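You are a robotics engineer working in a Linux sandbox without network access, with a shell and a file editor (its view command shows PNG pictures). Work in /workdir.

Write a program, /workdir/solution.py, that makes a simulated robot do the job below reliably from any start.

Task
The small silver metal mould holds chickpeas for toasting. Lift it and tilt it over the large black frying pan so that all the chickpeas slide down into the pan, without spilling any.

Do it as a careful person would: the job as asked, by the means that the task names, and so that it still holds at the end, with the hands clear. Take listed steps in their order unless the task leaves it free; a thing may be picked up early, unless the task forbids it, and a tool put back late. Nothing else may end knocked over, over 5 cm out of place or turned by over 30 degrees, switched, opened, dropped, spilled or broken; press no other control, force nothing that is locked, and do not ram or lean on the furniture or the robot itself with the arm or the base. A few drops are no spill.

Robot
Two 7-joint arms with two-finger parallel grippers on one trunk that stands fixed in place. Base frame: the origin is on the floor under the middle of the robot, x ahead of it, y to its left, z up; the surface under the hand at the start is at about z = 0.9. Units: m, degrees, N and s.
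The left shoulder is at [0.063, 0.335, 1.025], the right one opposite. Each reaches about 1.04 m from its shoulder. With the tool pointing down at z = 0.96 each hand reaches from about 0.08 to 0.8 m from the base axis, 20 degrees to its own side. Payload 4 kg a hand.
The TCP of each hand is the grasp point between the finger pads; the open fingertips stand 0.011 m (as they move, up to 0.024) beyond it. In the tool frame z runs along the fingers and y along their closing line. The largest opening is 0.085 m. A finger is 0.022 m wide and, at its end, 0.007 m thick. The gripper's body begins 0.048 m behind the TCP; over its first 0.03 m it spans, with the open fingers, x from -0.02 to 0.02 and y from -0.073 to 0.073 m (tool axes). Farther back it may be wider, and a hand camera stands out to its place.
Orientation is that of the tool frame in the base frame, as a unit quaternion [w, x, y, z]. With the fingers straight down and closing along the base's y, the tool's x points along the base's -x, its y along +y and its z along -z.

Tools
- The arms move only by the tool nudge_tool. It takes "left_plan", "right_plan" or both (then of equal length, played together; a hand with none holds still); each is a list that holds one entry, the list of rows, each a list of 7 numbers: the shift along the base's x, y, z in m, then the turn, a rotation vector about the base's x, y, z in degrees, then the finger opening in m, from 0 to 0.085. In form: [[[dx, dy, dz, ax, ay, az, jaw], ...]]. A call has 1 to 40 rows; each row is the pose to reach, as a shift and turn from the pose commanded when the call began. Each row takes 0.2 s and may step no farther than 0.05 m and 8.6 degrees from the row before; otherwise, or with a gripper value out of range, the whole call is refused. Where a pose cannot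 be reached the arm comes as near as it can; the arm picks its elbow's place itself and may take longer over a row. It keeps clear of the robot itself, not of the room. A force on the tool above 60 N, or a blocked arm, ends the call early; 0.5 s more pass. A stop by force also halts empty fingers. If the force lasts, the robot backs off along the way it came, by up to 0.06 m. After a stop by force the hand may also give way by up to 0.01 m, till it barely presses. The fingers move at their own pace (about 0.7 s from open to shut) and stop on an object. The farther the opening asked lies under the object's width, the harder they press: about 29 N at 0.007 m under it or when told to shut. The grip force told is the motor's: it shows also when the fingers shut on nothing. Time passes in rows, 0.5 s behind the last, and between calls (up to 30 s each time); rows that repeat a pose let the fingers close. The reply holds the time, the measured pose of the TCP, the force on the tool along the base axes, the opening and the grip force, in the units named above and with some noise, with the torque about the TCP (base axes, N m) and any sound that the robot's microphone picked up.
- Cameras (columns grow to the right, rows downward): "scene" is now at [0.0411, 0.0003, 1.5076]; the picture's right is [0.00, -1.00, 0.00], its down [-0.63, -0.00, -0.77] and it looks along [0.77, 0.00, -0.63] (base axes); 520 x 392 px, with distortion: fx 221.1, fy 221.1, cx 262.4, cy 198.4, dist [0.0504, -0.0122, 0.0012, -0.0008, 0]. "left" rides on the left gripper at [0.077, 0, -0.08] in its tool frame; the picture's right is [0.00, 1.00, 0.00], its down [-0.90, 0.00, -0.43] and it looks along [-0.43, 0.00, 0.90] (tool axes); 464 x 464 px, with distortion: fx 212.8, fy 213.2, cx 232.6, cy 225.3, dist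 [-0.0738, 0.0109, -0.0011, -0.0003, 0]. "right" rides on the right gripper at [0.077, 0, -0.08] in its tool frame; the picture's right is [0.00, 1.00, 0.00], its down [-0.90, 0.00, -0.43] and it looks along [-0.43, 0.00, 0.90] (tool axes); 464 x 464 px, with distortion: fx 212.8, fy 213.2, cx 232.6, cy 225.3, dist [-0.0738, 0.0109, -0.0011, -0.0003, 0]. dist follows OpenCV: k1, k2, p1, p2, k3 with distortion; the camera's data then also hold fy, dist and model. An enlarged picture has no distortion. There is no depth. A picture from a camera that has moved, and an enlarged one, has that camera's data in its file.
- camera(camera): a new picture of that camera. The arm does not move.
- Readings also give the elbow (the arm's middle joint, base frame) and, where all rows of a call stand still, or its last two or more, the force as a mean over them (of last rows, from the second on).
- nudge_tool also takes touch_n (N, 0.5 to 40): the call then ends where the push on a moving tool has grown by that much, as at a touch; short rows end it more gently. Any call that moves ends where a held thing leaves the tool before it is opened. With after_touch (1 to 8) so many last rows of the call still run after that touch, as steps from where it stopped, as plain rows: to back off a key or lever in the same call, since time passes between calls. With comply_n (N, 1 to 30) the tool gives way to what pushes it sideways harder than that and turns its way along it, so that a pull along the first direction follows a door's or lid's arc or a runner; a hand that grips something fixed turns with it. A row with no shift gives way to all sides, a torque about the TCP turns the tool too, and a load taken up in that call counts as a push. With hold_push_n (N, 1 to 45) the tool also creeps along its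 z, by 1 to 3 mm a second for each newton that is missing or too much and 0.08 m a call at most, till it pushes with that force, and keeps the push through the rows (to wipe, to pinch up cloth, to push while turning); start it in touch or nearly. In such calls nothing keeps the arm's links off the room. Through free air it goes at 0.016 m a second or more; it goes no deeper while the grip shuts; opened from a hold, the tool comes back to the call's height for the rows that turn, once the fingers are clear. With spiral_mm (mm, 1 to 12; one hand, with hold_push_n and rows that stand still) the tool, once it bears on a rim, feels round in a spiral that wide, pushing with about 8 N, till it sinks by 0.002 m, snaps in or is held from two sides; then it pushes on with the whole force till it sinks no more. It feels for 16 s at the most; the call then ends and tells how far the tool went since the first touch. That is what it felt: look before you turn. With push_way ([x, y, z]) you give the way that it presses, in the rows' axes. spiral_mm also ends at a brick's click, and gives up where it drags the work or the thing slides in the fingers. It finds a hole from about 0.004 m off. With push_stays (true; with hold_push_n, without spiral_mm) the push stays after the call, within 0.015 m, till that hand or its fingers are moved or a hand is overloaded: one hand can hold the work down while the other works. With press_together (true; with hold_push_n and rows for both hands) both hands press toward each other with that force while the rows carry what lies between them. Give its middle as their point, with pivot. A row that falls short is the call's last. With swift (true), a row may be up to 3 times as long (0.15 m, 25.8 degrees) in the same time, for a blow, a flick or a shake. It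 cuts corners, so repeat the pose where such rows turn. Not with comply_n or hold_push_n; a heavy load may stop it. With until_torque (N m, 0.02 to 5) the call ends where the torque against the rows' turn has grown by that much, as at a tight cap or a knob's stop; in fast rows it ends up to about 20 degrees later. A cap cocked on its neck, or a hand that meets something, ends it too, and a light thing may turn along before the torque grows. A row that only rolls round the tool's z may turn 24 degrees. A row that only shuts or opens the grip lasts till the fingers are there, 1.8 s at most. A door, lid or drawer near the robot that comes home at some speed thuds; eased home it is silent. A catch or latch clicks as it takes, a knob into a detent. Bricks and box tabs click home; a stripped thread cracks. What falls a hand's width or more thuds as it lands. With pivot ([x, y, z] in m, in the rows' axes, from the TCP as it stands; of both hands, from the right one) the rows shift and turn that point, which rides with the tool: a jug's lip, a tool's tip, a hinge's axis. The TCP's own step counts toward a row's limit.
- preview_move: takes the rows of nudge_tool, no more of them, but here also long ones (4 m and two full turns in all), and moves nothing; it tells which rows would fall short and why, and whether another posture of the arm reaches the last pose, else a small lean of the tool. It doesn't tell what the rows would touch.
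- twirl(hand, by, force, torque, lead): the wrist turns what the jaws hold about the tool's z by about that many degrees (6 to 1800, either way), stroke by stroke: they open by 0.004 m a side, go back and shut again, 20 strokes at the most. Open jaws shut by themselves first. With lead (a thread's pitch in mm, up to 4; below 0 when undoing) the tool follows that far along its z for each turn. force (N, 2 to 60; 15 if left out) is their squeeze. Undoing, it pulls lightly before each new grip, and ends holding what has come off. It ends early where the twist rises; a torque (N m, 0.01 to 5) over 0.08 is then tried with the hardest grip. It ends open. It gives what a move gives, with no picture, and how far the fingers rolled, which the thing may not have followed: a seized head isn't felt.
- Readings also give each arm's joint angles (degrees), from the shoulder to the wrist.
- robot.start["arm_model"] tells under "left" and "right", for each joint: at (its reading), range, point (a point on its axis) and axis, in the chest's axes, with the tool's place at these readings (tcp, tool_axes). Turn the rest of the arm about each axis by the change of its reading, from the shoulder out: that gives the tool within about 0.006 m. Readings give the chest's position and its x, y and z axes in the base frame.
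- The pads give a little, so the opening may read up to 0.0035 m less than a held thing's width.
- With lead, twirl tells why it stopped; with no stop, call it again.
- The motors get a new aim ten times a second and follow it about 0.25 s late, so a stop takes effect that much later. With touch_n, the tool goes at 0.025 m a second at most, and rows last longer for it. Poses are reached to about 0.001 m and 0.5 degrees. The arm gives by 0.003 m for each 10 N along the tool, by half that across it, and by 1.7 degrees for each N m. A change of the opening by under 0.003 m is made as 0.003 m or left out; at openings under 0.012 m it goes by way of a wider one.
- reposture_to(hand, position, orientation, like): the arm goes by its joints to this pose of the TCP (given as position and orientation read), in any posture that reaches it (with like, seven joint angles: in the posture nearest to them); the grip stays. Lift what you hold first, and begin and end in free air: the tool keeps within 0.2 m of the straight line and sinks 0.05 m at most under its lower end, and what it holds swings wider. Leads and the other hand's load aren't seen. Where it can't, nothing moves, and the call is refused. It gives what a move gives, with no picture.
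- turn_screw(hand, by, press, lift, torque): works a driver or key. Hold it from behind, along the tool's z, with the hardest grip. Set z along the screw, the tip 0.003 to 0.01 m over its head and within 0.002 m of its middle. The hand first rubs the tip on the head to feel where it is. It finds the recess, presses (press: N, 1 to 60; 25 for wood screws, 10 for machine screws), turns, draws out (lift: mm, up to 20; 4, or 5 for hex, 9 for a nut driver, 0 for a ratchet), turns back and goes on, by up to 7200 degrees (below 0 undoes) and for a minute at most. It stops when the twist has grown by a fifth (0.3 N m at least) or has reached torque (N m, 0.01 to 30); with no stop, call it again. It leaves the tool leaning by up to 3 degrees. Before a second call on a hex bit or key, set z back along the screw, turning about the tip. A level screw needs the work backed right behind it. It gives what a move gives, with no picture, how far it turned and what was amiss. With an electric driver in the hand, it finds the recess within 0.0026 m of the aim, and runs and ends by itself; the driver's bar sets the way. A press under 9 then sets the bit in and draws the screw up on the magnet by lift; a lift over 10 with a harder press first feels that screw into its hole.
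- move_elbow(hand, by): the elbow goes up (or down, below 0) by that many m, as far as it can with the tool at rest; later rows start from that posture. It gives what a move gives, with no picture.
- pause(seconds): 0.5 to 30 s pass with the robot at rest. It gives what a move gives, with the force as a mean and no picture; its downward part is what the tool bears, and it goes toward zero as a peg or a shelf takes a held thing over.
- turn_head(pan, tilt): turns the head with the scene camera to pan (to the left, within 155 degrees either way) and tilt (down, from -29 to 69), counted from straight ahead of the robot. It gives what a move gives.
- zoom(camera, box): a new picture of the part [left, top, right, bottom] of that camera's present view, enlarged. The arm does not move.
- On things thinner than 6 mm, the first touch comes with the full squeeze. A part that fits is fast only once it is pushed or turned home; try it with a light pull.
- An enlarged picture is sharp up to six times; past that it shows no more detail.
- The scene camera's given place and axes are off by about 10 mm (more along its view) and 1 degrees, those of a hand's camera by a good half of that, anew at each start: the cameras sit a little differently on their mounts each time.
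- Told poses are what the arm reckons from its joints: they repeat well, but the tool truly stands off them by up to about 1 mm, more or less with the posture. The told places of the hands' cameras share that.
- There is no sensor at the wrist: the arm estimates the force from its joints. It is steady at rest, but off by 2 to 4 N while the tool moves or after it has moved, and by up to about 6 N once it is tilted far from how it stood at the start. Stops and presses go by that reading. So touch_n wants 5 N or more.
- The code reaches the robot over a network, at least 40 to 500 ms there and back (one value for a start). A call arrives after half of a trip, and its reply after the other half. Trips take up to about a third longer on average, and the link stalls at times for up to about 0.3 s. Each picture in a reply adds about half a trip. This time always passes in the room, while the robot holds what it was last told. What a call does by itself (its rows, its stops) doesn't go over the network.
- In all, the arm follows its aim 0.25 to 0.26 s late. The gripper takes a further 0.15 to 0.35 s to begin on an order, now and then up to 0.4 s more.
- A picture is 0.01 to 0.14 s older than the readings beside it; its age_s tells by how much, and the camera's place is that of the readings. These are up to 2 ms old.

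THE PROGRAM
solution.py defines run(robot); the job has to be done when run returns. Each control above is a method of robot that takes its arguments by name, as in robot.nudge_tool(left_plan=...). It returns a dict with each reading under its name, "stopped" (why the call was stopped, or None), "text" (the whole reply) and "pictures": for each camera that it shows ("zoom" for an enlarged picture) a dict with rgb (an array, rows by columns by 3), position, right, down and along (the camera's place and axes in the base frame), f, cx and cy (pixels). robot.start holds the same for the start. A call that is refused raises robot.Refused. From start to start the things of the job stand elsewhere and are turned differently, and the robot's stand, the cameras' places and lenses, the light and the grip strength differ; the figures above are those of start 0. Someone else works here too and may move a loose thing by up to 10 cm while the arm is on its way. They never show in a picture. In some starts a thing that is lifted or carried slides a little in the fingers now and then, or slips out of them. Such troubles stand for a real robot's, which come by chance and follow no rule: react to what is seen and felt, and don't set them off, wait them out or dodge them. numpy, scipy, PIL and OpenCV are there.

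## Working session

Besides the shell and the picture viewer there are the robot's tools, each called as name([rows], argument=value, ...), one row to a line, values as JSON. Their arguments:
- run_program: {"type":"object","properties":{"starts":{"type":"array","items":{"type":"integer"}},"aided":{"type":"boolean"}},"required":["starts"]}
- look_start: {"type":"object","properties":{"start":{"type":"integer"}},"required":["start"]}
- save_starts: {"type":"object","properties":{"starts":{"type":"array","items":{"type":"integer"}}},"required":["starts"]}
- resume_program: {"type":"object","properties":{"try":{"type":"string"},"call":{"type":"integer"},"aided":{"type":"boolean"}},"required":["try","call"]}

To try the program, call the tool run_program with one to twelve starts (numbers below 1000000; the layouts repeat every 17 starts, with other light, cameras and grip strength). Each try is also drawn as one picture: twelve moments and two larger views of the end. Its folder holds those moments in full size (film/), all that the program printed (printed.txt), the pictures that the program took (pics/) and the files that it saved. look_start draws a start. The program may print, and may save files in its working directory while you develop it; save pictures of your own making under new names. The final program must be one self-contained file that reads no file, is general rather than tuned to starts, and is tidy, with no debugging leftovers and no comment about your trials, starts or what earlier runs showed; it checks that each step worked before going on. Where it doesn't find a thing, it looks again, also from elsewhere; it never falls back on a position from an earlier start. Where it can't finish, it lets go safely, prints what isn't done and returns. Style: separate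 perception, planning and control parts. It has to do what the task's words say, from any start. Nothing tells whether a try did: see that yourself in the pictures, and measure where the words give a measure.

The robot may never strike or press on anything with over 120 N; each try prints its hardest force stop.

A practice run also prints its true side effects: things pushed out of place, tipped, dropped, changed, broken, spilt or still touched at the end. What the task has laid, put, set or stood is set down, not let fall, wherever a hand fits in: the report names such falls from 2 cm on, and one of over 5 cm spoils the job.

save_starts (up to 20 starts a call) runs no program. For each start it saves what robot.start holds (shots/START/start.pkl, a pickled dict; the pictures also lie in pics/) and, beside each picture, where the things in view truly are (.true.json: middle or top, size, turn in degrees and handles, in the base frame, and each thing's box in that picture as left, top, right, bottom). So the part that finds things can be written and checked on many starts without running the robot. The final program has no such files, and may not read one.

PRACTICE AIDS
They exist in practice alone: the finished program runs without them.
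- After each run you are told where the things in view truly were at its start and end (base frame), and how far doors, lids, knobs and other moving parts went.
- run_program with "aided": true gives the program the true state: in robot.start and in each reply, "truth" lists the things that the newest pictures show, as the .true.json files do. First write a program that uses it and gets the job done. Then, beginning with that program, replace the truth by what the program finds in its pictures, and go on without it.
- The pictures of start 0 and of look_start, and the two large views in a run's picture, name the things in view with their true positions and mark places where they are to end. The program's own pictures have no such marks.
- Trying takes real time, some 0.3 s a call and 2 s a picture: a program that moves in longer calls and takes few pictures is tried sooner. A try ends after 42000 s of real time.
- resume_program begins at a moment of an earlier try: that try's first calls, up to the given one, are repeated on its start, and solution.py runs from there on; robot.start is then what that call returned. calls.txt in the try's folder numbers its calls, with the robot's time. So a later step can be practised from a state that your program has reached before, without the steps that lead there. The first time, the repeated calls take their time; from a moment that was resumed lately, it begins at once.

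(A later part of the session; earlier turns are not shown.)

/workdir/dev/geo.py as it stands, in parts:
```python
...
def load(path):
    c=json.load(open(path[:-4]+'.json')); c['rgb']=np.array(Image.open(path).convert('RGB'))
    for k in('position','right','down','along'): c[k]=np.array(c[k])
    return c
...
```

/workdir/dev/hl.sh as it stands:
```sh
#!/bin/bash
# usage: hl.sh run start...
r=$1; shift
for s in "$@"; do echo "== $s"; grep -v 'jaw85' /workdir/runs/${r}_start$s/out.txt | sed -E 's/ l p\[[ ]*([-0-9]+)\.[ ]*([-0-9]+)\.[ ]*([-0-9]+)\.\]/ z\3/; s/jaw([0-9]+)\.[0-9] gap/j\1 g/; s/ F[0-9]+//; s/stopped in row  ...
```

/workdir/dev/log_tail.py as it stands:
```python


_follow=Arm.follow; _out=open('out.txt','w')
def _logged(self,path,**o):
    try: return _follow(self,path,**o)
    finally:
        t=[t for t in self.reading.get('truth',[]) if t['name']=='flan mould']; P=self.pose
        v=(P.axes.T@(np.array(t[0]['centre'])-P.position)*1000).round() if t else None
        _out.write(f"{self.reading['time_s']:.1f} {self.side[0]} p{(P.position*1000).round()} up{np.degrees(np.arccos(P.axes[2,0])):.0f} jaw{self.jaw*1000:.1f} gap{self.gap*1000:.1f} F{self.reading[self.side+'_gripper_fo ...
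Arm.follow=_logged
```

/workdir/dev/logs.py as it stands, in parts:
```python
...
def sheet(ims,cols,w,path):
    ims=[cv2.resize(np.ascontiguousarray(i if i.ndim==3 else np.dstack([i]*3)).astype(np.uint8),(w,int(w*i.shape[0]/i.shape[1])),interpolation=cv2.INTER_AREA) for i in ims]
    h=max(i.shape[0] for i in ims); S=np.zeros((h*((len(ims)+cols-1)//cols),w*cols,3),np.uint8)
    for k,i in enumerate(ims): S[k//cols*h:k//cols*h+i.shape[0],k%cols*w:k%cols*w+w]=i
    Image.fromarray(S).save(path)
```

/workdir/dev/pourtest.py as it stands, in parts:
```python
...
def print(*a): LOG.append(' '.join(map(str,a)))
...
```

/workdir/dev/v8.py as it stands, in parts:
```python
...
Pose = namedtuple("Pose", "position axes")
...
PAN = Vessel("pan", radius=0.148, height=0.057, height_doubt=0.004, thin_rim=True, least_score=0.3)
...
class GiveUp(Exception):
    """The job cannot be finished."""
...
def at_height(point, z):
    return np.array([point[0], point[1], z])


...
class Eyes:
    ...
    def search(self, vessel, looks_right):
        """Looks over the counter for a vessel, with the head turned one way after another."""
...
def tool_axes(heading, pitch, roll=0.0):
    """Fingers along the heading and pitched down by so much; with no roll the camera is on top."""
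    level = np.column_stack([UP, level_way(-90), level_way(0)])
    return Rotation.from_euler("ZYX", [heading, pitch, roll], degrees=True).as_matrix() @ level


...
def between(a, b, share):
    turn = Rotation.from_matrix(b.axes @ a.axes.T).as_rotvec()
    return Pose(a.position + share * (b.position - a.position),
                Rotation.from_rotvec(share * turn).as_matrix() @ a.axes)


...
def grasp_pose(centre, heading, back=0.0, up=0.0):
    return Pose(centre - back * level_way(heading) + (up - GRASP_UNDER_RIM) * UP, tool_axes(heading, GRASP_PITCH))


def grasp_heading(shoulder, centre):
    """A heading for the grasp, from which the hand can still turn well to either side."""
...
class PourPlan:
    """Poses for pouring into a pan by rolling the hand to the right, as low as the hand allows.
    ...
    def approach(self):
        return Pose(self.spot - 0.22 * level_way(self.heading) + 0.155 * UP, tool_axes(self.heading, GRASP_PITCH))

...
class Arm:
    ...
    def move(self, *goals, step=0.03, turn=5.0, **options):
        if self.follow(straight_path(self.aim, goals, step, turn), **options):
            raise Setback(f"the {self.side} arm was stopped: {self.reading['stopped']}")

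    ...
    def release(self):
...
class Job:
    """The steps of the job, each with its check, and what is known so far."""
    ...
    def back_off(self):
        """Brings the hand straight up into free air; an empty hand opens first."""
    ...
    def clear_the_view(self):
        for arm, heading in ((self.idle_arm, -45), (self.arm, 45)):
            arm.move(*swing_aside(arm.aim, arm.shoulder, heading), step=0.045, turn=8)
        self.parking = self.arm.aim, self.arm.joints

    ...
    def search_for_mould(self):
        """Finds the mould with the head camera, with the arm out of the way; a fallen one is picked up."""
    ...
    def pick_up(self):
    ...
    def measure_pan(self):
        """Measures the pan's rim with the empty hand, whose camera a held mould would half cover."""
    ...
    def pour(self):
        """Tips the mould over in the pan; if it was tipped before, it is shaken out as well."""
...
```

View /workdir/runs/028_start16/film.png

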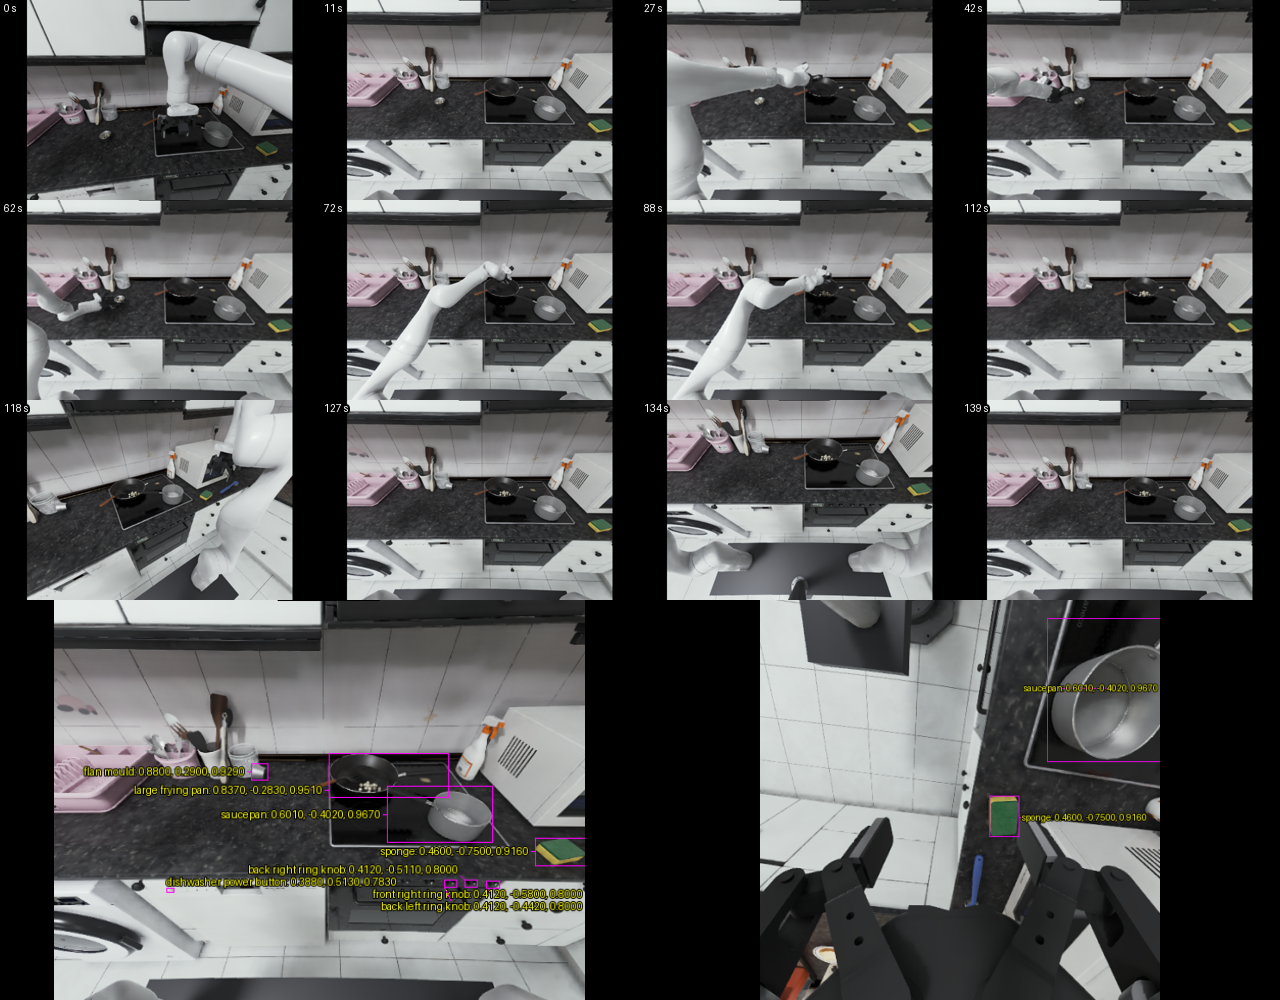

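```bash
cd /workdir && ls runs | grep -E '^02[4-8]' | tr '\n' ' '; echo; dev/hl.sh 027 11 22 31 | cut -c1-1500; dev/hl.sh 028 11 6 | cut -c1-1500; cat dev/holdtest_tail.py
```

```text
024_start11 024_start14 024_start2 024_start20 024_start22 024_start31 024_start33 024_start35 024_start36 024_start40 024_start5 024_start8 025_start11 025_start12 025_start2 025_start20 025_start22 025_start31 025_start33 025_start35 025_start36 025_start40 025_start5 025_start8 026_start5 027_start11 027_start14 027_start2 027_start20 027_start22 027_start31 027_start33 027_start35 027_start36 027_start40 027_start5 027_start8 028_start0 028_start10 028_start11 028_start14 028_start16 028_start2 028_start3 028_start5 028_start6 028_start8 
== 11
57 z928 u19 j54 g63.6 m[-2,-1,3] t1 y1|58 z948 u19 j54 g63.6 m[-2,-1,2] t1 y1|61 z1091 u19 j54 g63.3 m[-8,-1,-0] t16 y-1|63 z1115 u19 j54 g63.3 m[-8,1,-0] t16 y-1|67 z1045 u48 j54 g63.3 m[-8,0,-1] t46 y12|71 z980 u77 j54 g63.3 m[-7,-1,-1] t75 y-14|74 z987 u127 j54 g62.4 m[-6,-0,1] t123 y-14|80 z1060 u19 j54 g62.4 m[-5,0,1] t14 y-1|82 z1114 u19 j54 g60.8 m[-1,0,0] t13 y-1|85 z1091 u19 j54 g60.8 m[-1,0,-0] t13 y-1|87 z953 u19 j54 g61.3 m[-3,0,-0] t15 y-1|90 z936 u19 j54 g53.5 m[ 5,2,31] t76 y-12 STOP7|91 z926 u19 j54 g53.2 m[15,1,28] t76 y-15|
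== 22
55 z928 u19 j54 g63.4 m[-2,-0,3] t2 y-2|56 z948 u19 j54 g63.4 m[-2,0,2] t2 y-2|58 z1090 u19 j54 g63.4 m[-8,-1,0] t16 y0|62 z1113 u19 j54 g61.2 m[-3,-1,1] t16 y0|67 z1044 u48 j54 g61.2 m[-3,-0,1] t46 y2|71 z978 u77 j54 g61.2 m[-4,1,1] t75 y4|73 z985 u127 j54 g61.2 m[-3,1,1] t124 y2|79 z1059 u19 j54 g61.2 m[-3,-0,1] t16 y0|81 z1114 u19 j54 g61.2 m[-3,-0,1] t16 y0|86 z1090 u19 j54 g61.2 m[-4,0,1] t16 y-0|88 z953 u19 j54 g51.8 m[-9,2,54] t3 y-8 STOP7|90 z953 u19 j42 g42.8 m[-11,4,58] t0 y-6|140 z927 u19 j54 g63.4 m[-2,0,3] t2 y-2|141 z947 u19 j54 g63.4 m[-2,0,2] t2 y-2|143 z1090 u19 j54 g63.4 m[-2,-1,2] t2 y-2|144 z1090 u19 j54 g63.4 m[-2,0,2] t2 y-2|146 z953 u19 j54 g63.4 m[-2,1,2] t2 y-2|149 z925 u19 j54 g51.8 m[18,3,33] t76 y-17|
== 31
68 z928 u19 j54 g64.0 m[-3,0,5] t0 y2|69 z948 u19 j54 g64.0 m[-2,0,4] t0 y2|72 z1090 u19 j54 g64.0 m[-2,0,5] t0 y1|76 z1115 u19 j54 g64.0 m[-2,0,4] t0 y2|81 z1046 u44 j54 g64.0 m[-2,1,4] t30 y17|87 z982 u76 j54 g62.0 m[ 1,-0,3] t67 y-19|91 z995 u130 j54 g62.0 m[1,1,3] t118 y-29|97 z1061 u19 j54 g62.0 m[ 1,-0,3] t2 y2|99 z1114 u19 j54 g59.2 m[5,1,1] t6 y2|101 z1116 u19 j50 g59.2 m[5,0,2] t6 y2|104 z1089 u19 j50 g59.2 m[5,0,1] t6 y1|105 z1007 u19 j50 g44.0 m[27,-1,5] t34 y8 STOP5|107 z1007 u19 j35 g34.8 m[30,-2,9] t34 y5|
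== 11
60 z926 u19 j54 g63.3 m[-1,-1,3] t1 y1|61 z947 u19 j54 g63.3 m[-0,-0,2] t1 y1|64 z1090 u19 j54 g61.3 m[3,0,2] t3 y1|67 z1114 u19 j54 g59.1 m[ 6,1,-0] t5 y0|68 z1114 u19 j50 g59.1 m[ 6,1,-0] t5 y0|72 z1044 u48 j50 g59.1 m[ 6,-0,0] t36 y16|76 z979 u77 j50 g59.1 m[ 5,-0,-0] t67 y-9|79 z986 u127 j50 g59.1 m[ 5,-0,-0] t115 y-12|85 z1060 u19 j50 g59.1 m[ 5,-0,0] t5 y0|87 z1114 u19 j50 g59.1 m[6,0,0] t5 y0|90 z1090 u19 j50 g47.9 m[28,1,1] t29 y-21 STOP8|91 z1090 u19 j38 g38.9 m[30,4,5] t33 y-24|167 z932 u101 j54 g54.0 m[ 736,-422,781] t0 y8|248 z931 u101 j54 g54.0 m[ 761,-382,777] t0 y11|333 z932 u101 j54 g54.0 m[ 737,-427,780] t0 y8|418 z931 u103 j54 g54.3 m[ 755,-559,727] t0 y20|507 z932 u103 j54 g54.3 m[ 754,-580,721] t0 y23|596 z932 u101 j54 g54.3 m[ 765,-416,774] t0 y11|681 z932 u101 j54 g54.3 m[ 735,-422,780] t0 y9|766 z932 u101 j54 g54.0 m[ 735,-421,783] t0 y8|852 z932 u103 j54 g54.3 m[ 752,-579,726] t0 y20|942 z931 u103 j54 g54.3 m[ 757,-553,724] t0 y22|1026 z931 u101 j54 g54.0 m[ 765,-373,776] t0 y11|
== 6
54 z928 u19 j54 g70.9 m[-4,-1,2] t0 y-24|59 z929 u19 j54 g64.0 m[-5,-0,2] t0 y-1|60 z948 u19 j54 g64.0 m[-4,-0,1] t0 y-1|63 z1089 u19 j54 g64.0 m[-4,-1,1] t0 y-0|65 z1113 u19 j54 g64.0 m[-3,-0,2] t0 y0|70 z1043 u49 j54 g64.0 m[-4,-1,2] t34 y18|74 z977 u77 j54 g64.0 m[-5,-0,3] t65 y-11|77 z984 u127 j54 g64.0 m[-4,1,2] t111 y24|83 z1059 u19 j54 g64.0 m[-3,-1,2] t1 y0|85 z1113 u19 j54 g64.0 m[-3,-1,3] t1 y0|88 z1090 u19 j54 g64.0 m[-4,-1,2] t0 y-0|94 z995 u159 j54 g64.0 m[-3,1,2] t141 y-6|171 z933 u101 j54 g69.6 m[-0,1,4] t81 y-15|173 z1047 u101 j54 g54.5 m[112,-17,101] t178 y-8 STOP8|174 z1090 u101 j54 g54.5 m[120,-19,146] t180 y-3|182 z1090 u19 j54 g54.5 m[-200,96,-70] t180 y-1|183 z1090 u19 j45 g45.2 m[-200,96,-70] t180 y-1|

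V={'A':(30,.945,2,None),'B':(30,.945,2,.0015),'C':(0,.930,2,None),'D':(0,.930,2,.0015),'E':(30,.930,2,None),'F':(30,.930,2,.0015),'G':(30,.938,10,None),'H':(0,.938,13,None)}
REPS=3
def run(robot):
    global LEAST_HELD_GAP
    LEAST_HELD_GAP=-1
    job=Job(robot); job.clear_the_view(); arm=job.arm
    def T(name='flan mould'):
        t=[t for t in arm.reading['truth'] if t['name']==name]
        if not t: arm.reading={**arm.reading,**robot.camera(camera='scene')}; t=[t for t in arm.reading['truth'] if t['name']==name]
        return t[0]
    pan=np.array([t for t in robot.start['truth'] if t['name']=='large frying pan'][0]['centre'])
    arm.reposture(ready_pose(arm.shoulder),READY_JOINTS)
    mid=np.array([pan[0]-.21,pan[1]+.5,0]); rng=np.random.default_rng(int(T()['centre'][0]*1e4)); out=open('out.txt','w')
    try:
      for key in [k for _ in range(REPS) for k in rng.permutation(list(V))]:
        f,z,dep,light=V[key]; t=T()
        if t['tilt']>10: out.write('TIPPED\n'); break
        h=grasp_heading(arm.shoulder,np.array(t['centre']))+25; h-=(h-t['yaw']-f)%60+rng.uniform(-3,3)
        m=np.array([*t['centre'][:2],z])+level_way(h)*dep/1000; R=tool_axes(h,15); hd=level_way(h)
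        arm.move(Pose(m-.075*hd+[0,0,.07],R),Pose(m-.075*hd,R),Pose(m,R),step=.025,turn=7)
        arm.jaw=.059 if z>.94 else .045; arm.follow([arm.aim]*3)
        if light:
            g=arm.gap; arm.jaw=g+.006; arm.follow([arm.aim]*2); arm.jaw=g-light; arm.follow([arm.aim]*3)
        F=arm.reading['left_gripper_force']; tr=[]
        def note():
            t=T(); P=arm.pose; v=P.axes.T@(np.array(t['centre'])-P.position)*1000; hh=np.degrees(np.arctan2(P.axes[1,2],P.axes[0,2]))
            tr.append(f"{arm.gap*1000:.1f}/{v[0]:.0f},{v[2]:.0f}/{(hh-t['yaw']-f+30)%60-30:.0f}"); return np.linalg.norm(v)<55
        note(); h0=grasp_heading(arm.shoulder,at_height(mid,.945)); ok=True
        W=[Pose(m+[0,0,.05],R)]+[Pose(at_height(mid,z+.05)+[.05*a,.09*b,0],tool_axes(h0+15*b,15)) for a,b in [(1,1),(1,-1),(-1,1),(-1,-1)]*2]+[Pose(at_height(mid,z+.002),tool_axes(h0,15))]
        for w in W:
            st=arm.follow(straight_path(arm.aim,[w],.02,4))
            if not note() or st: tr.append('LOST'); break
        out.write(f"{key} {F:.0f}N "+' '.join(tr)+f" t{T()['tilt']}\n"); out.flush()
        arm.release(); p=arm.aim; arm.move(Pose(p.position-.075*at_height(p.axes[:,2],0)+[0,0,.02],p.axes))
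    except Setback as e: out.write(f'END {e}\n')
    out.close()
```

```bash
cd /workdir && cat dev/logs.py | head -30; cat dev/geo.py; python - <<'E'
import pickle,glob
s=pickle.load(open(sorted(glob.glob('/workdir/shots/*/start.pkl'))[0],'rb'))
m=s['arm_model']['left']; print({k:m[k] for k in ('range','at')})
E
for s in 2 6 5 8 10 14 11; do echo $s; ls runs/028_start$s/pics/*_left.png | sed 's/.*\///' | tr '\n' ' '; echo; done; grep -n -i 'refus\|reposture' runs/028_start2/calls.txt runs/028_start8/calls.txt | cut -c1-220
```

```text
import pickle,glob,numpy as np,cv2
from PIL import Image
def logs():
    return {f.split('/')[-2]:{e['label']:e for e in pickle.load(open(f,'rb'))} for f in sorted(glob.glob('/workdir/runs/00[45]_*/log.pkl'))}
def sheet(ims,cols,w,path):
    ims=[cv2.resize(np.ascontiguousarray(i if i.ndim==3 else np.dstack([i]*3)).astype(np.uint8),(w,int(w*i.shape[0]/i.shape[1])),interpolation=cv2.INTER_AREA) for i in ims]
    h=max(i.shape[0] for i in ims); S=np.zeros((h*((len(ims)+cols-1)//cols),w*cols,3),np.uint8)
    for k,i in enumerate(ims): S[k//cols*h:k//cols*h+i.shape[0],k%cols*w:k%cols*w+w]=i
    Image.fromarray(S).save(path)
import numpy as np, json, cv2, pickle
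from PIL import Image
def load(path):
    c=json.load(open(path[:-4]+'.json')); c['rgb']=np.array(Image.open(path).convert('RGB'))
    for k in('position','right','down','along'): c[k]=np.array(c[k])
    return c
def KD(c):
    return np.array([[c['f'],0,c['cx']],[0,c.get('fy',c['f']),c['cy']],[0,0,1.]]), np.array(c.get('dist',np.zeros(5)),float)
def rays(c,uv):
    K,D=KD(c); n=cv2.undistortPoints(np.array(uv,float).reshape(-1,1,2),K,D).reshape(-1,2)
    return n[:,:1]*c['right']+n[:,1:]*c['down']+c['along']
def proj(c,P):
    K,D=KD(c); Q=(np.array(P,float).reshape(-1,3)-c['position'])@np.array([c['right'],c['down'],c['along']]).T
    return cv2.projectPoints(Q,np.zeros(3),np.zeros(3),K,D)[0].reshape(-1,2)
def onplane(c,uv,z):
    r=rays(c,uv); return c['position']+r*((z-c['position'][2])/r[:,2:])
def tri(obs):
    A=np.zeros((3,3));b=np.zeros(3)
    for c,uv in obs:
        r=rays(c,[uv])[0]; r/=np.linalg.norm(r); M=np.eye(3)-np.outer(r,r); A+=M;b+=M@c['position']
    return np.linalg.solve(A,b)
{'range': [[-175.0, 175.0], [-126.0, 126.0], [-175.0, 175.0], [2.0, 145.0], [-175.0, 175.0], [-117.0, 117.0], [-175.0, 175.0]], 'at': [28.19, 2.65, -2.66, 74.21, 0.13, 103.14, 149.2]}
2
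000_left.png 015_left.png 018_left.png 024_left.png 027_left.png 029_left.png 032_left.png 034_left.png 112_left.png 
6
000_left.png 016_left.png 018_left.png 024_left.png 027_left.png 029_left.png 032_left.png 034_left.png 101_left.png 150_left.png 188_left.png 225_left.png 262_left.png 299_left.png 336_left.png 372_left.png 408_left.png 444_left.png 
5
000_left.png 016_left.png 018_left.png 024_left.png 027_left.png 029_left.png 032_left.png 034_left.png 097_left.png 
8
000_left.png 015_left.png 018_left.png 024_left.png 027_left.png 029_left.png 032_left.png 034_left.png 097_left.png 114_left.png 
10
000_left.png 016_left.png 018_left.png 024_left.png 027_left.png 029_left.png 032_left.png 034_left.png 099_left.png 116_left.png 
14
000_left.png 016_left.png 018_left.png 024_left.png 027_left.png 030_left.png 033_left.png 035_left.png 082_left.png 096_left.png 108_left.png 120_left.png 132_left.png 143_left.png 154_left.png 165_left.png 176_left.png 192_left.png 204_left.png 
11
000_left.png 016_left.png 018_left.png 024_left.png 027_left.png 029_left.png 032_left.png 034_left.png 094_left.png 143_left.png 190_left.png 236_left.png 281_left.png 326_left.png 370_left.png 414_left.png 458_left.png 502_left.png 546_left.png 
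runs/028_start2/calls.txt:8:8 21.9 s reposture_to
runs/028_start2/calls.txt:62:62 131.1 s reposture_to
runs/028_start2/calls.txt:89:89 156.4 s reposture_to
runs/028_start8/calls.txt:8:8 22.9 s reposture_to
runs/028_start8/calls.txt:51:51 118.4 s reposture_to
runs/028_start8/calls.txt:78:78 146.8 s reposture_to
runs/028_start8/calls.txt:84:84 164.3 s reposture_to
```

```bash
cd /workdir/dev && python -B - <<'E'
from logs import sheet
from PIL import Image
import numpy as np
fs=['2/pics/112','6/pics/101','6/pics/150','5/pics/097','8/pics/097','10/pics/099','14/pics/082','14/pics/096']
ims=[np.array(Image.open(f'/workdir/runs/028_start{f}_left.png').convert('RGB')) for f in fs]
sheet(ims,4,380,'/tmp/a.png')
E
```

```text
(no output)
```

View /tmp/a.png

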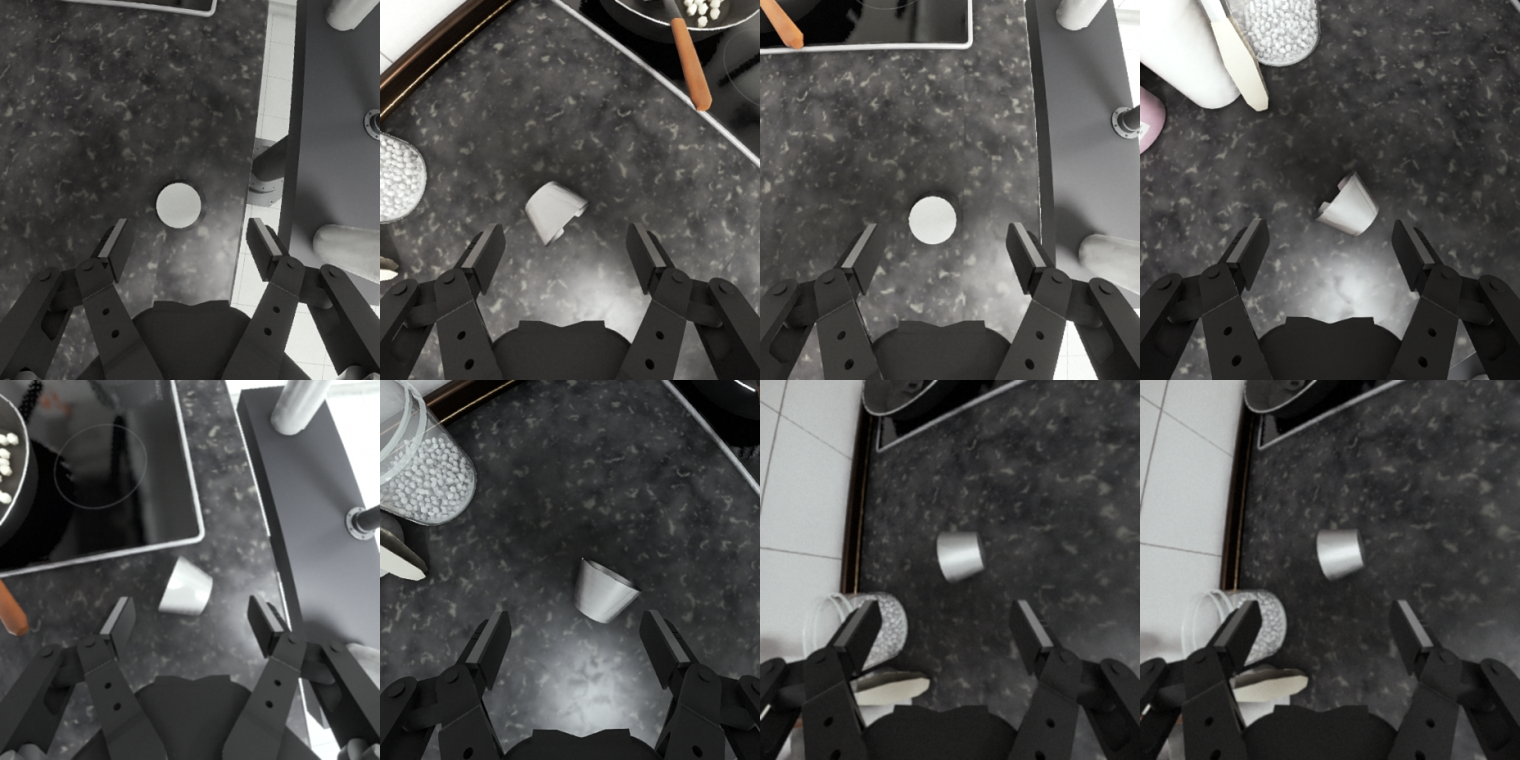

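```bash
cd /workdir && cat > dev/cradle_tail.py <<'E'

# practice harness: carry the emptied mould to and fro with the fingers tilted up
CR=-12
def _cradle(self):
    arm=self.arm; plan=PourPlan(arm.shoulder,self.pan)
    a=plan.approach(); A=Pose(a.position,tool_axes(plan.heading,CR))
    h=grasp_heading(arm.shoulder,self.home); B=Pose(at_height(self.home,1.08),tool_axes(h,CR))
    arm.move(A,turn=8)
    arm.jaw=arm.gap-.004
    for _ in range(3):
        arm.move(between(A,B,.5),step=.03); arm.move(B,step=.03); arm.move(between(A,B,.5),step=.03); arm.move(A,step=.03)
    arm.move(B,step=.04)
    g=grasp_pose(self.home,h)
    arm.move(Pose(at_height(self.home,1.03),tool_axes(h,CR)),Pose(at_height(self.home,.965),tool_axes(h,3)))
    arm.move(g,step=.012,turn=5)
    arm.release(); _out.write(str([(t['tilt'],np.round(np.array(t['centre'])-self.home,3)) for t in arm.reading['truth'] if t['name']=='flan mould'])+'\n')
    raise GiveUp('done')
def run(robot):
    job=Job(robot); job.clear_the_view(); job.pan_by_head,job.pan_before=job.eyes.search(PAN,is_dark_within)
    try:
        for _ in range(4):
            try:
                if job.mould is None: job.search_for_mould()
                if job.pan is None: job.measure_pan()
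                job.pick_up(); break
            except Setback as s: job.back_off()
        job.pour(); _cradle(job)
    except (Setback,GiveUp) as e: print(str(e)[:70])
E
cat dev/v8.py dev/log_tail.py dev/cradle_tail.py > solution.py
```

```text
(no output)
```

run_program(starts=[11,22,31,16,5,20,33,36], aided=true)

```text
start 11: the program ran to its end; ended at 113 s after 61 calls; force stops 0; side effects: none; picture: runs/029_start11/film.png
truly, at the start (base frame, m): flan mould middle [0.61, 0.135, 0.924], turned 4.0 degrees; large frying pan middle [0.787, -0.283, 0.951], turned -98.0 degrees; saucepan middle [0.551, -0.402, 0.967], turned 75.0 degrees; oven function knob middle [0.362, -0.223, 0.8], turned to 0.0 degrees (shut 0.0, open 180.0)
truly, at the end (base frame, m): flan mould middle [0.607, 0.137, 0.924], turned 23.0 degrees; large frying pan middle [0.787, -0.283, 0.951], turned -98.0 degrees; slotted turner middle [0.735, -0.075, 0.951], turned -49.0 degrees; dishwasher half load button middle [0.338, 0.139, 0.783], slid to -0.0 (shut 0.0, open 0.002); dishwasher delay button middle [0.338, 0.176, 0.783], slid to -0.0 (shut 0.0, open 0.002); dishwasher start button middle [0.338, 0.041, 0.783], slid to -0.0 (shut 0.0, open 0.002); salt jar middle [0.888, 0.367, 0.959], turned -90.0 degrees; tongs arm middle [0.826, 0.439, 0.996], turned to 0.2 degrees (shut 0.0, open 18.0); kitchen tongs middle [0.854, 0.432, 1.02], turned 167.0 degrees; dishwasher quick button middle [0.338, 0.373, 0.783], slid to -0.0 (shut 0.0, open 0.002); sponge middle [0.41, -0.75, 0.916]; saucepan middle [0.551, -0.402, 0.967], turned 75.0 degrees; dishwasher intensive button middle [0.338, 0.405, 0.783], slid to -0.0 (shut 0.0, open 0.002); dishwasher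 auto button middle [0.338, 0.437, 0.783], slid to -0.0 (shut 0.0, open 0.002); utensil crock middle [0.865, 0.493, 0.97], turned -90.0 degrees; front right ring knob middle [0.362, -0.58, 0.8], turned to 0.0 degrees (shut 0.0, open 240.0)
truly, parts that move: oven function knob turns from 0 (shut) to 180 (open) degrees: 0 at the start, 0 to 0 on the way, 0 at the end; front right ring knob turns from 0 (shut) to 240 (open) degrees: 0 at the start, 0 to 0 on the way, 0 at the end; back right ring knob turns from 0 (shut) to 240 (open) degrees: 0 at the start, 0 to 0 on the way, 0 at the end; tongs arm turns from 0 (shut) to 18 (open) degrees: 0.2 at the start, 0.2 to 0.2 on the way, 0.2 at the end; dishwasher quick button slides from 0 (shut) to 2 (open) mm: -0 at the start, -0 to -0 on the way, -0 at the end; dishwasher intensive button slides from 0 (shut) to 2 (open) mm: -0 at the start, -0 to -0 on the way, -0 at the end; dishwasher auto button slides from 0 (shut) to 2 (open) mm: -0 at the start, -0 to -0 on the way, -0 at the end; dishwasher eco button slides from 0 (shut) to 2 (open) mm: -0 at the start, -0 to -0 on the way, -0 at the end
done

start 22: the program ran to its end; ended at 140 s after 70 calls; force stops 0; side effects: none; picture: runs/029_start22/film.png
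truly, at the start (base frame, m): flan mould middle [0.497, 0.347, 0.924], turned 130.0 degrees; large frying pan middle [0.787, -0.283, 0.951], turned -98.0 degrees; oven function knob middle [0.362, -0.223, 0.8], turned to 0.0 degrees (shut 0.0, open 180.0); dishwasher delay button middle [0.338, 0.176, 0.783], slid to -0.0 (shut 0.0, open 0.002); dishwasher half load button middle [0.338, 0.139, 0.783], slid to -0.0 (shut 0.0, open 0.002); oven temperature knob middle [0.362, -0.293, 0.8], turned to 0.0 degrees (shut 0.0, open 275.0); saucepan middle [0.551, -0.402, 0.967], turned 75.0 degrees; dishwasher start button middle [0.338, 0.041, 0.783], slid to -0.0 (shut 0.0, open 0.002)
truly, at the end (base frame, m): flan mould middle [0.495, 0.35, 0.924], turned 119.0 degrees; large frying pan middle [0.787, -0.283, 0.951], turned -98.0 degrees; dishwasher quick button middle [0.338, 0.373, 0.783], slid to -0.0 (shut 0.0, open 0.002); dishwasher intensive button middle [0.338, 0.405, 0.783], slid to -0.0 (shut 0.0, open 0.002); dishwasher auto button middle [0.338, 0.437, 0.783], slid to -0.0 (shut 0.0, open 0.002); dishwasher eco button middle [0.338, 0.469, 0.783], slid to -0.0 (shut 0.0, open 0.002); dishwasher power button middle [0.338, 0.513, 0.783], slid to -0.0 (shut 0.0, open 0.002); dishwasher delay button middle [0.338, 0.176, 0.783], slid to -0.0 (shut 0.0, open 0.002); dishwasher half load button middle [0.338, 0.139, 0.783], slid to -0.0 (shut 0.0, open 0.002); tongs arm middle [0.826, 0.439, 0.996], turned to 0.2 degrees (shut 0.0, open 18.0); sponge middle [0.41, -0.75, 0.916]; kitchen tongs middle [0.854, 0.432, 1.02], turned 167.0 degrees; dishwasher start button middle [0.338, 0.041, 0.783], slid to -0.0 (shut 0.0, open 0.002); saucepan middle [0.551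, -0.402, 0.967], turned 75.0 degrees; salt jar middle [0.888, 0.367, 0.959], turned -90.0 degrees; nylon scraper middle [0.841, 0.509, 1.011], turned 73.0 degrees
truly, parts that move: oven function knob turns from 0 (shut) to 180 (open) degrees: 0 at the start, 0 to 0 on the way, 0 at the end; dishwasher delay button slides from 0 (shut) to 2 (open) mm: -0 at the start, -0 to -0 on the way, -0 at the end; dishwasher half load button slides from 0 (shut) to 2 (open) mm: -0 at the start, -0 to -0 on the way, -0 at the end; oven temperature knob turns from 0 (shut) to 275 (open) degrees: 0 at the start, 0 to 0 on the way, 0 at the end; dishwasher start button slides from 0 (shut) to 2 (open) mm: -0 at the start, -0 to -0 on the way, -0 at the end; front right ring knob turns from 0 (shut) to 240 (open) degrees: 0 at the start, 0 to 0 on the way, 0 at the end; back right ring knob turns from 0 (shut) to 240 (open) degrees: 0 at the start, 0 to 0 on the way, 0 at the end; back left ring knob turns from 0 (shut) to 240 (open) degrees: 0 at the start, 0 to 0 on the way, 0 at the end
done

start 31: the program ran to its end; ended at 137 s after 59 calls; force stops 0; side effects: none; picture: runs/029_start31/film.png
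truly, at the start (base frame, m): flan mould middle [0.646, 0.161, 0.924], turned -115.0 degrees; large frying pan middle [0.837, -0.333, 0.951], turned -98.0 degrees; oven function knob middle [0.412, -0.273, 0.8], turned to 0.0 degrees (shut 0.0, open 180.0); oven temperature knob middle [0.412, -0.343, 0.8], turned to 0.0 degrees (shut 0.0, open 275.0)
truly, at the end (base frame, m): flan mould middle [0.645, 0.162, 0.924], turned -103.0 degrees; large frying pan middle [0.837, -0.333, 0.951], turned -98.0 degrees; dishwasher delay button middle [0.388, 0.126, 0.783], slid to -0.0 (shut 0.0, open 0.002); dishwasher half load button middle [0.388, 0.089, 0.783], slid to -0.0 (shut 0.0, open 0.002); tongs arm middle [0.876, 0.389, 0.996], turned to 0.2 degrees (shut 0.0, open 18.0); salt jar middle [0.938, 0.317, 0.959], turned -90.0 degrees; dishwasher quick button middle [0.388, 0.323, 0.783], slid to -0.0 (shut 0.0, open 0.002); dishwasher start button middle [0.388, -0.009, 0.783], slid to -0.0 (shut 0.0, open 0.002); kitchen tongs middle [0.904, 0.382, 1.02], turned 167.0 degrees; dishwasher intensive button middle [0.388, 0.355, 0.783], slid to -0.0 (shut 0.0, open 0.002); slotted turner middle [0.785, -0.125, 0.951], turned -49.0 degrees; dishwasher auto button middle [0.388, 0.387, 0.783], slid to -0.0 (shut 0.0, open 0.002); utensil crock middle [0.915, 0.443, 0.97], turned -90.0 degrees; dishwasher eco button middle [0.388, 0.419, 0.783], slid to -0.0 (shut 0.0, open 0.002); nylon scraper middle [0.891, 0.46, 1.011], turned 73.0 degrees; saucepan middle [0.601, -0.452, 0.967], turned 75.0 degrees
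truly, parts that move: oven function knob turns from 0 (shut) to 180 (open) degrees: 0 at the start, 0 to 0 on the way, 0 at the end; oven temperature knob turns from 0 (shut) to 275 (open) degrees: 0 at the start, 0 to 0 on the way, 0 at the end; back right ring knob turns from 0 (shut) to 240 (open) degrees: 0 at the start, 0 to 0 on the way, 0 at the end; back left ring knob turns from 0 (shut) to 240 (open) degrees: 0 at the start, 0 to 0 on the way, 0 at the end; front right ring knob turns from 0 (shut) to 240 (open) degrees: 0 at the start, 0 to 0 on the way, 0 at the end; front left ring knob turns from 0 (shut) to 240 (open) degrees: 0 at the start, 0 to 0 on the way, 0 at the end; dishwasher quick button slides from 0 (shut) to 2 (open) mm: -0 at the start, -0 to -0 on the way, -0 at the end; dishwasher intensive button slides from 0 (shut) to 2 (open) mm: -0 at the start, -0 to -0 on the way, -0 at the end
done

start 16: the program ran to its end; ended at 129 s after 62 calls; force stops 0; side effects: flanera is still touched; picture: runs/029_start16/film.png
truly, at the start (base frame, m): flan mould middle [0.659, 0.317, 0.924], turned -168.0 degrees; large frying pan middle [0.837, -0.283, 0.951], turned -98.0 degrees; oven function knob middle [0.412, -0.223, 0.8], turned to 0.0 degrees (shut 0.0, open 180.0); dishwasher power button middle [0.388, 0.513, 0.783], slid to -0.0 (shut 0.0, open 0.002); oven temperature knob middle [0.412, -0.293, 0.8], turned to 0.0 degrees (shut 0.0, open 275.0)
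truly, at the end (base frame, m): flan mould middle [0.654, 0.316, 0.926], turned -152.0 degrees; large frying pan middle [0.837, -0.283, 0.951], turned -98.0 degrees; tongs arm middle [0.876, 0.439, 0.996], turned to 0.2 degrees (shut 0.0, open 18.0); kitchen tongs middle [0.904, 0.432, 1.02], turned 167.0 degrees; salt jar middle [0.938, 0.367, 0.959], turned -90.0 degrees; utensil crock middle [0.915, 0.493, 0.97], turned -90.0 degrees; nylon scraper middle [0.891, 0.509, 1.011], turned 73.0 degrees; dishwasher delay button middle [0.388, 0.176, 0.783], slid to -0.0 (shut 0.0, open 0.002); wooden fork middle [0.902, 0.526, 1.029], turned 88.0 degrees; nylon serving spoon middle [0.94, 0.457, 1.044], turned -53.0 degrees; dishwasher eco button middle [0.388, 0.469, 0.783], slid to -0.0 (shut 0.0, open 0.002); sponge middle [0.46, -0.75, 0.916]; dishwasher half load button middle [0.388, 0.139, 0.783], slid to -0.0 (shut 0.0, open 0.002); wooden spatula middle [0.964, 0.47, 1.067], turned -27.0 degrees; plastic cooking spoon middle [0.925, 0.537, 1.047], turned 101.0 degrees; dishwasher power button middle [0.388, 0.513, 0.783], slid to -0.0 (shut 0.0, open 0.002)
truly, parts that move: oven function knob turns from 0 (shut) to 180 (open) degrees: 0 at the start, 0 to 0 on the way, 0 at the end; dishwasher power button slides from 0 (shut) to 2 (open) mm: -0 at the start, -0 to -0 on the way, -0 at the end; oven temperature knob turns from 0 (shut) to 275 (open) degrees: 0 at the start, 0 to 0 on the way, 0 at the end; front right ring knob turns from 0 (shut) to 240 (open) degrees: 0 at the start, 0 to 0 on the way, 0 at the end; back right ring knob turns from 0 (shut) to 240 (open) degrees: 0 at the start, 0 to 0 on the way, 0 at the end; back left ring knob turns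 from 0 (shut) to 240 (open) degrees: 0 at the start, 0 to 0 on the way, 0 at the end; dishwasher eco button slides from 0 (shut) to 2 (open) mm: -0 at the start, -0 to -0 on the way, -0 at the end; dishwasher quick button slides from 0 (shut) to 2 (open) mm: -0 at the start, -0 to -0 on the way, -0 at the end
the left arm falls short of its pose

start 5: the program ran to its end; ended at 95 s after 46 calls; force stops 0; side effects: flanera tipped; picture: runs/029_start5/film.png
truly, at the start (base frame, m): flan mould middle [0.497, 0.347, 0.924], turned 130.0 degrees; large frying pan middle [0.787, -0.283, 0.951], turned -98.0 degrees; oven function knob middle [0.362, -0.223, 0.8], turned to 0.0 degrees (shut 0.0, open 180.0); dishwasher start button middle [0.338, 0.041, 0.783], slid to -0.0 (shut 0.0, open 0.002); oven temperature knob middle [0.362, -0.293, 0.8], turned to 0.0 degrees (shut 0.0, open 275.0)
truly, at the end (base frame, m): flan mould middle [0.378, 0.375, 0.934], turned 24.0 degrees; large frying pan middle [0.787, -0.283, 0.951], turned -98.0 degrees; sponge middle [0.41, -0.75, 0.916]; dishwasher quick button middle [0.338, 0.373, 0.783], slid to -0.0 (shut 0.0, open 0.002); dishwasher intensive button middle [0.338, 0.405, 0.783], slid to -0.0 (shut 0.0, open 0.002); tongs arm middle [0.826, 0.439, 0.996], turned to 0.2 degrees (shut 0.0, open 18.0); dishwasher auto button middle [0.338, 0.437, 0.783], slid to -0.0 (shut 0.0, open 0.002); saucepan middle [0.551, -0.402, 0.967], turned 75.0 degrees; dishwasher eco button middle [0.338, 0.469, 0.783], slid to -0.0 (shut 0.0, open 0.002); kitchen tongs middle [0.854, 0.432, 1.02], turned 167.0 degrees; dishwasher delay button middle [0.338, 0.176, 0.783], slid to -0.0 (shut 0.0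, open 0.002); dishwasher half load button middle [0.338, 0.139, 0.783], slid to -0.0 (shut 0.0, open 0.002); dishwasher power button middle [0.338, 0.513, 0.783], slid to -0.0 (shut 0.0, open 0.002); nylon scraper middle [0.841, 0.509, 1.011], turned 73.0 degrees; front right ring knob middle [0.362, -0.58, 0.8], turned to 0.0 degrees (shut 0.0, open 240.0); wooden fork middle [0.852, 0.526, 1.029], turned 88.0 degrees
truly, parts that move: oven function knob turns from 0 (shut) to 180 (open) degrees: 0 at the start, 0 to 0 on the way, 0 at the end; dishwasher start button slides from 0 (shut) to 2 (open) mm: -0 at the start, -0 to -0 on the way, -0 at the end; oven temperature knob turns from 0 (shut) to 275 (open) degrees: 0 at the start, 0 to 0 on the way, 0 at the end; front right ring knob turns from 0 (shut) to 240 (open) degrees: 0 at the start, 0 to 0 on the way, 0 at the end; microwave door turns from 0 (shut) to 100 (open) degrees: 0 at the start, 0 to 0 on the way, 0 at the end; back right ring knob turns from 0 (shut) to 240 (open) degrees: 0 at the start, 0 to 0 on the way, 0 at the end; back left ring knob turns from 0 (shut) to 240 (open) degrees: 0 at the start, 0 to 0 on the way, 0 at the end; tongs arm turns from 0 (shut) to 18 (open) degrees: 0.2 at the start, 0.2 to 0.2 on the way, 0.2 at the end
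the left arm was stopped: stopped in row 1 (left hand): the held thing

start 20: the program ran to its end; ended at 114 s after 47 calls; force stops 0; side effects: flanera tipped; picture: runs/029_start20/film.png
truly, at the start (base frame, m): flan mould middle [0.44, 0.217, 0.924], turned -99.0 degrees; large frying pan middle [0.837, -0.283, 0.951], turned -98.0 degrees; oven function knob middle [0.412, -0.223, 0.8], turned to 0.0 degrees (shut 0.0, open 180.0); dishwasher half load button middle [0.388, 0.139, 0.783], slid to -0.0 (shut 0.0, open 0.002); dishwasher delay button middle [0.388, 0.176, 0.783], slid to -0.0 (shut 0.0, open 0.002); dishwasher start button middle [0.388, 0.041, 0.783], slid to -0.0 (shut 0.0, open 0.002); oven temperature knob middle [0.412, -0.293, 0.8], turned to 0.0 degrees (shut 0.0, open 275.0)
truly, at the end (base frame, m): flan mould middle [0.33, 0.277, 0.819], turned -124.0 degrees; large frying pan middle [0.837, -0.283, 0.951], turned -98.0 degrees; dishwasher start button middle [0.388, 0.041, 0.783], slid to -0.0 (shut 0.0, open 0.002); slotted turner middle [0.785, -0.075, 0.951], turned -49.0 degrees; dishwasher half load button middle [0.388, 0.139, 0.783], slid to -0.0 (shut 0.0, open 0.002); dishwasher delay button middle [0.388, 0.176, 0.783], slid to -0.0 (shut 0.0, open 0.002); sponge middle [0.46, -0.75, 0.916]; saucepan middle [0.601, -0.402, 0.967], turned 75.0 degrees; front right ring knob middle [0.412, -0.58, 0.8], turned to 0.0 degrees (shut 0.0, open 240.0); back right ring knob middle [0.412, -0.511, 0.8], turned to 0.0 degrees (shut 0.0, open 240.0); oven function knob middle [0.412, -0.223, 0.8], turned to 0.0 degrees (shut 0.0, open 180.0); back left ring knob middle [0.412, -0.442, 0.8],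 turned to 0.0 degrees (shut 0.0, open 240.0)
truly, parts that move: oven function knob turns from 0 (shut) to 180 (open) degrees: 0 at the start, 0 to 0 on the way, 0 at the end; dishwasher half load button slides from 0 (shut) to 2 (open) mm: -0 at the start, -0 to -0 on the way, -0 at the end; dishwasher delay button slides from 0 (shut) to 2 (open) mm: -0 at the start, -0 to -0 on the way, -0 at the end; dishwasher start button slides from 0 (shut) to 2 (open) mm: -0 at the start, -0 to -0 on the way, -0 at the end; oven temperature knob turns from 0 (shut) to 275 (open) degrees: 0 at the start, 0 to 0 on the way, 0 at the end; front right ring knob turns from 0 (shut) to 240 (open) degrees: 0 at the start, 0 to 0 on the way, 0 at the end; back right ring knob turns from 0 (shut) to 240 (open) degrees: 0 at the start, 0 to 0 on the way, 0 at the end; back left ring knob turns from 0 (shut) to 240 (open) degrees: 0 at the start, 0 to 0 on the way, 0 at the end
the left arm was stopped: stopped in row 7 (left hand): the held thing

start 33: the program ran to its end; ended at 103 s after 49 calls; force stops 0; side effects: flanera tipped; picture: runs/029_start33/film.png
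truly, at the start (base frame, m): flan mould middle [0.659, 0.317, 0.924], turned -168.0 degrees; large frying pan middle [0.837, -0.283, 0.951], turned -98.0 degrees; oven function knob middle [0.412, -0.223, 0.8], turned to 0.0 degrees (shut 0.0, open 180.0); dishwasher power button middle [0.388, 0.513, 0.783], slid to -0.0 (shut 0.0, open 0.002); oven temperature knob middle [0.412, -0.293, 0.8], turned to 0.0 degrees (shut 0.0, open 275.0)
truly, at the end (base frame, m): flan mould middle [0.544, 0.305, 0.935], turned 46.0 degrees; large frying pan middle [0.837, -0.283, 0.951], turned -98.0 degrees; tongs arm middle [0.876, 0.439, 0.996], turned to 0.2 degrees (shut 0.0, open 18.0); kitchen tongs middle [0.904, 0.432, 1.02], turned 167.0 degrees; nylon scraper middle [0.891, 0.509, 1.011], turned 73.0 degrees; salt jar middle [0.938, 0.367, 0.959], turned -90.0 degrees; nylon serving spoon middle [0.94, 0.457, 1.044], turned -53.0 degrees; wooden fork middle [0.902, 0.526, 1.029], turned 88.0 degrees; utensil crock middle [0.915, 0.493, 0.97], turned -90.0 degrees; wooden spatula middle [0.964, 0.47, 1.067], turned -27.0 degrees; plastic cooking spoon middle [0.925, 0.537, 1.047], turned 101.0 degrees; sponge middle [0.46, -0.75, 0.916]; fork middle [0.924, 0.602, 0.999], turned -83.0 degrees; saucepan middle [0.601, -0.402, 0.967], turned 75.0 degrees; dishwasher quick button middle [0.388, 0.373, 0.783], slid to -0.0 (shut 0.0, open 0.002); dishwasher intensive button middle [0.388, 0.405, 0.783], slid to -0.0 (shut 0.0, open 0.002)
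truly, parts that move: oven function knob turns from 0 (shut) to 180 (open) degrees: 0 at the start, 0 to 0 on the way, 0 at the end; dishwasher power button slides from 0 (shut) to 2 (open) mm: -0 at the start, -0 to -0 on the way, -0 at the end; oven temperature knob turns from 0 (shut) to 275 (open) degrees: 0 at the start, 0 to 0 on the way, 0 at the end; front right ring knob turns from 0 (shut) to 240 (open) degrees: 0 at the start, 0 to 0 on the way, 0 at the end; back right ring knob turns from 0 (shut) to 240 (open) degrees: 0 at the start, 0 to 0 on the way, 0 at the end; back left ring knob turns from 0 (shut) to 240 (open) degrees: 0 at the start, 0 to 0 on the way, 0 at the end; dishwasher eco button slides from 0 (shut) to 2 (open) mm: -0 at the start, -0 to -0 on the way, -0 at the end; dishwasher quick button slides from 0 (shut) to 2 (open) mm: -0 at the start, -0 to -0 on the way, -0 at the end
the left arm was stopped: stopped in row 7 (left hand): the held thing

start 36: the program ran to its end; ended at 133 s after 60 calls; force stops 0; side effects: flanera is still touched; picture: runs/029_start36/film.png
truly, at the start (base frame, m): flan mould middle [0.526, 0.39, 0.924], turned -162.0 degrees; large frying pan middle [0.787, -0.283, 0.951], turned -98.0 degrees; oven function knob middle [0.362, -0.223, 0.8], turned to 0.0 degrees (shut 0.0, open 180.0); dishwasher delay button middle [0.338, 0.176, 0.783], slid to -0.0 (shut 0.0, open 0.002); dishwasher half load button middle [0.338, 0.139, 0.783], slid to -0.0 (shut 0.0, open 0.002); oven temperature knob middle [0.362, -0.293, 0.8], turned to 0.0 degrees (shut 0.0, open 275.0); dishwasher start button middle [0.338, 0.041, 0.783], slid to -0.0 (shut 0.0, open 0.002)
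truly, at the end (base frame, m): flan mould middle [0.523, 0.395, 0.927], turned -170.0 degrees; large frying pan middle [0.787, -0.283, 0.951], turned -98.0 degrees; dishwasher intensive button middle [0.338, 0.405, 0.783], slid to -0.0 (shut 0.0, open 0.002); dishwasher quick button middle [0.338, 0.373, 0.783], slid to -0.0 (shut 0.0, open 0.002); dishwasher auto button middle [0.338, 0.437, 0.783], slid to -0.0 (shut 0.0, open 0.002); dishwasher eco button middle [0.338, 0.469, 0.783], slid to -0.0 (shut 0.0, open 0.002); dishwasher power button middle [0.338, 0.513, 0.783], slid to -0.0 (shut 0.0, open 0.002); tongs arm middle [0.826, 0.439, 0.996], turned to 0.2 degrees (shut 0.0, open 18.0); dishwasher delay button middle [0.338, 0.176, 0.783], slid to -0.0 (shut 0.0, open 0.002); kitchen tongs middle [0.854, 0.432, 1.02], turned 167.0 degrees; sponge middle [0.41, -0.75, 0.916]; dishwasher half load button middle [0.338, 0.139, 0.783], slid to -0.0 (shut 0.0, open 0.002); nylon scraper middle [0.841, 0.509, 1.011], turned 73.0 degrees; utensil crock middle [0.865, 0.493, 0.97], turned -90.0 degrees; salt jar middle [0.888, 0.367, 0.959], turned -90.0 degrees; saucepan middle [0.551, -0.402, 0.967], turned 75.0 degrees
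truly, parts that move: oven function knob turns from 0 (shut) to 180 (open) degrees: 0 at the start, 0 to 0 on the way, 0 at the end; dishwasher delay button slides from 0 (shut) to 2 (open) mm: -0 at the start, -0 to -0 on the way, -0 at the end; dishwasher half load button slides from 0 (shut) to 2 (open) mm: -0 at the start, -0 to -0 on the way, -0 at the end; oven temperature knob turns from 0 (shut) to 275 (open) degrees: 0 at the start, 0 to 0 on the way, 0 at the end; dishwasher start button slides from 0 (shut) to 2 (open) mm: -0 at the start, -0 to -0 on the way, -0 at the end; front right ring knob turns from 0 (shut) to 240 (open) degrees: 0 at the start, 0 to 0 on the way, 0 at the end; back right ring knob turns from 0 (shut) to 240 (open) degrees: 0 at the start, 0 to 0 on the way, 0 at the end; microwave door turns from 0 (shut) to 100 (open) degrees: 0 at the start, 0 to 0 on the way, 0 at the end
done
```

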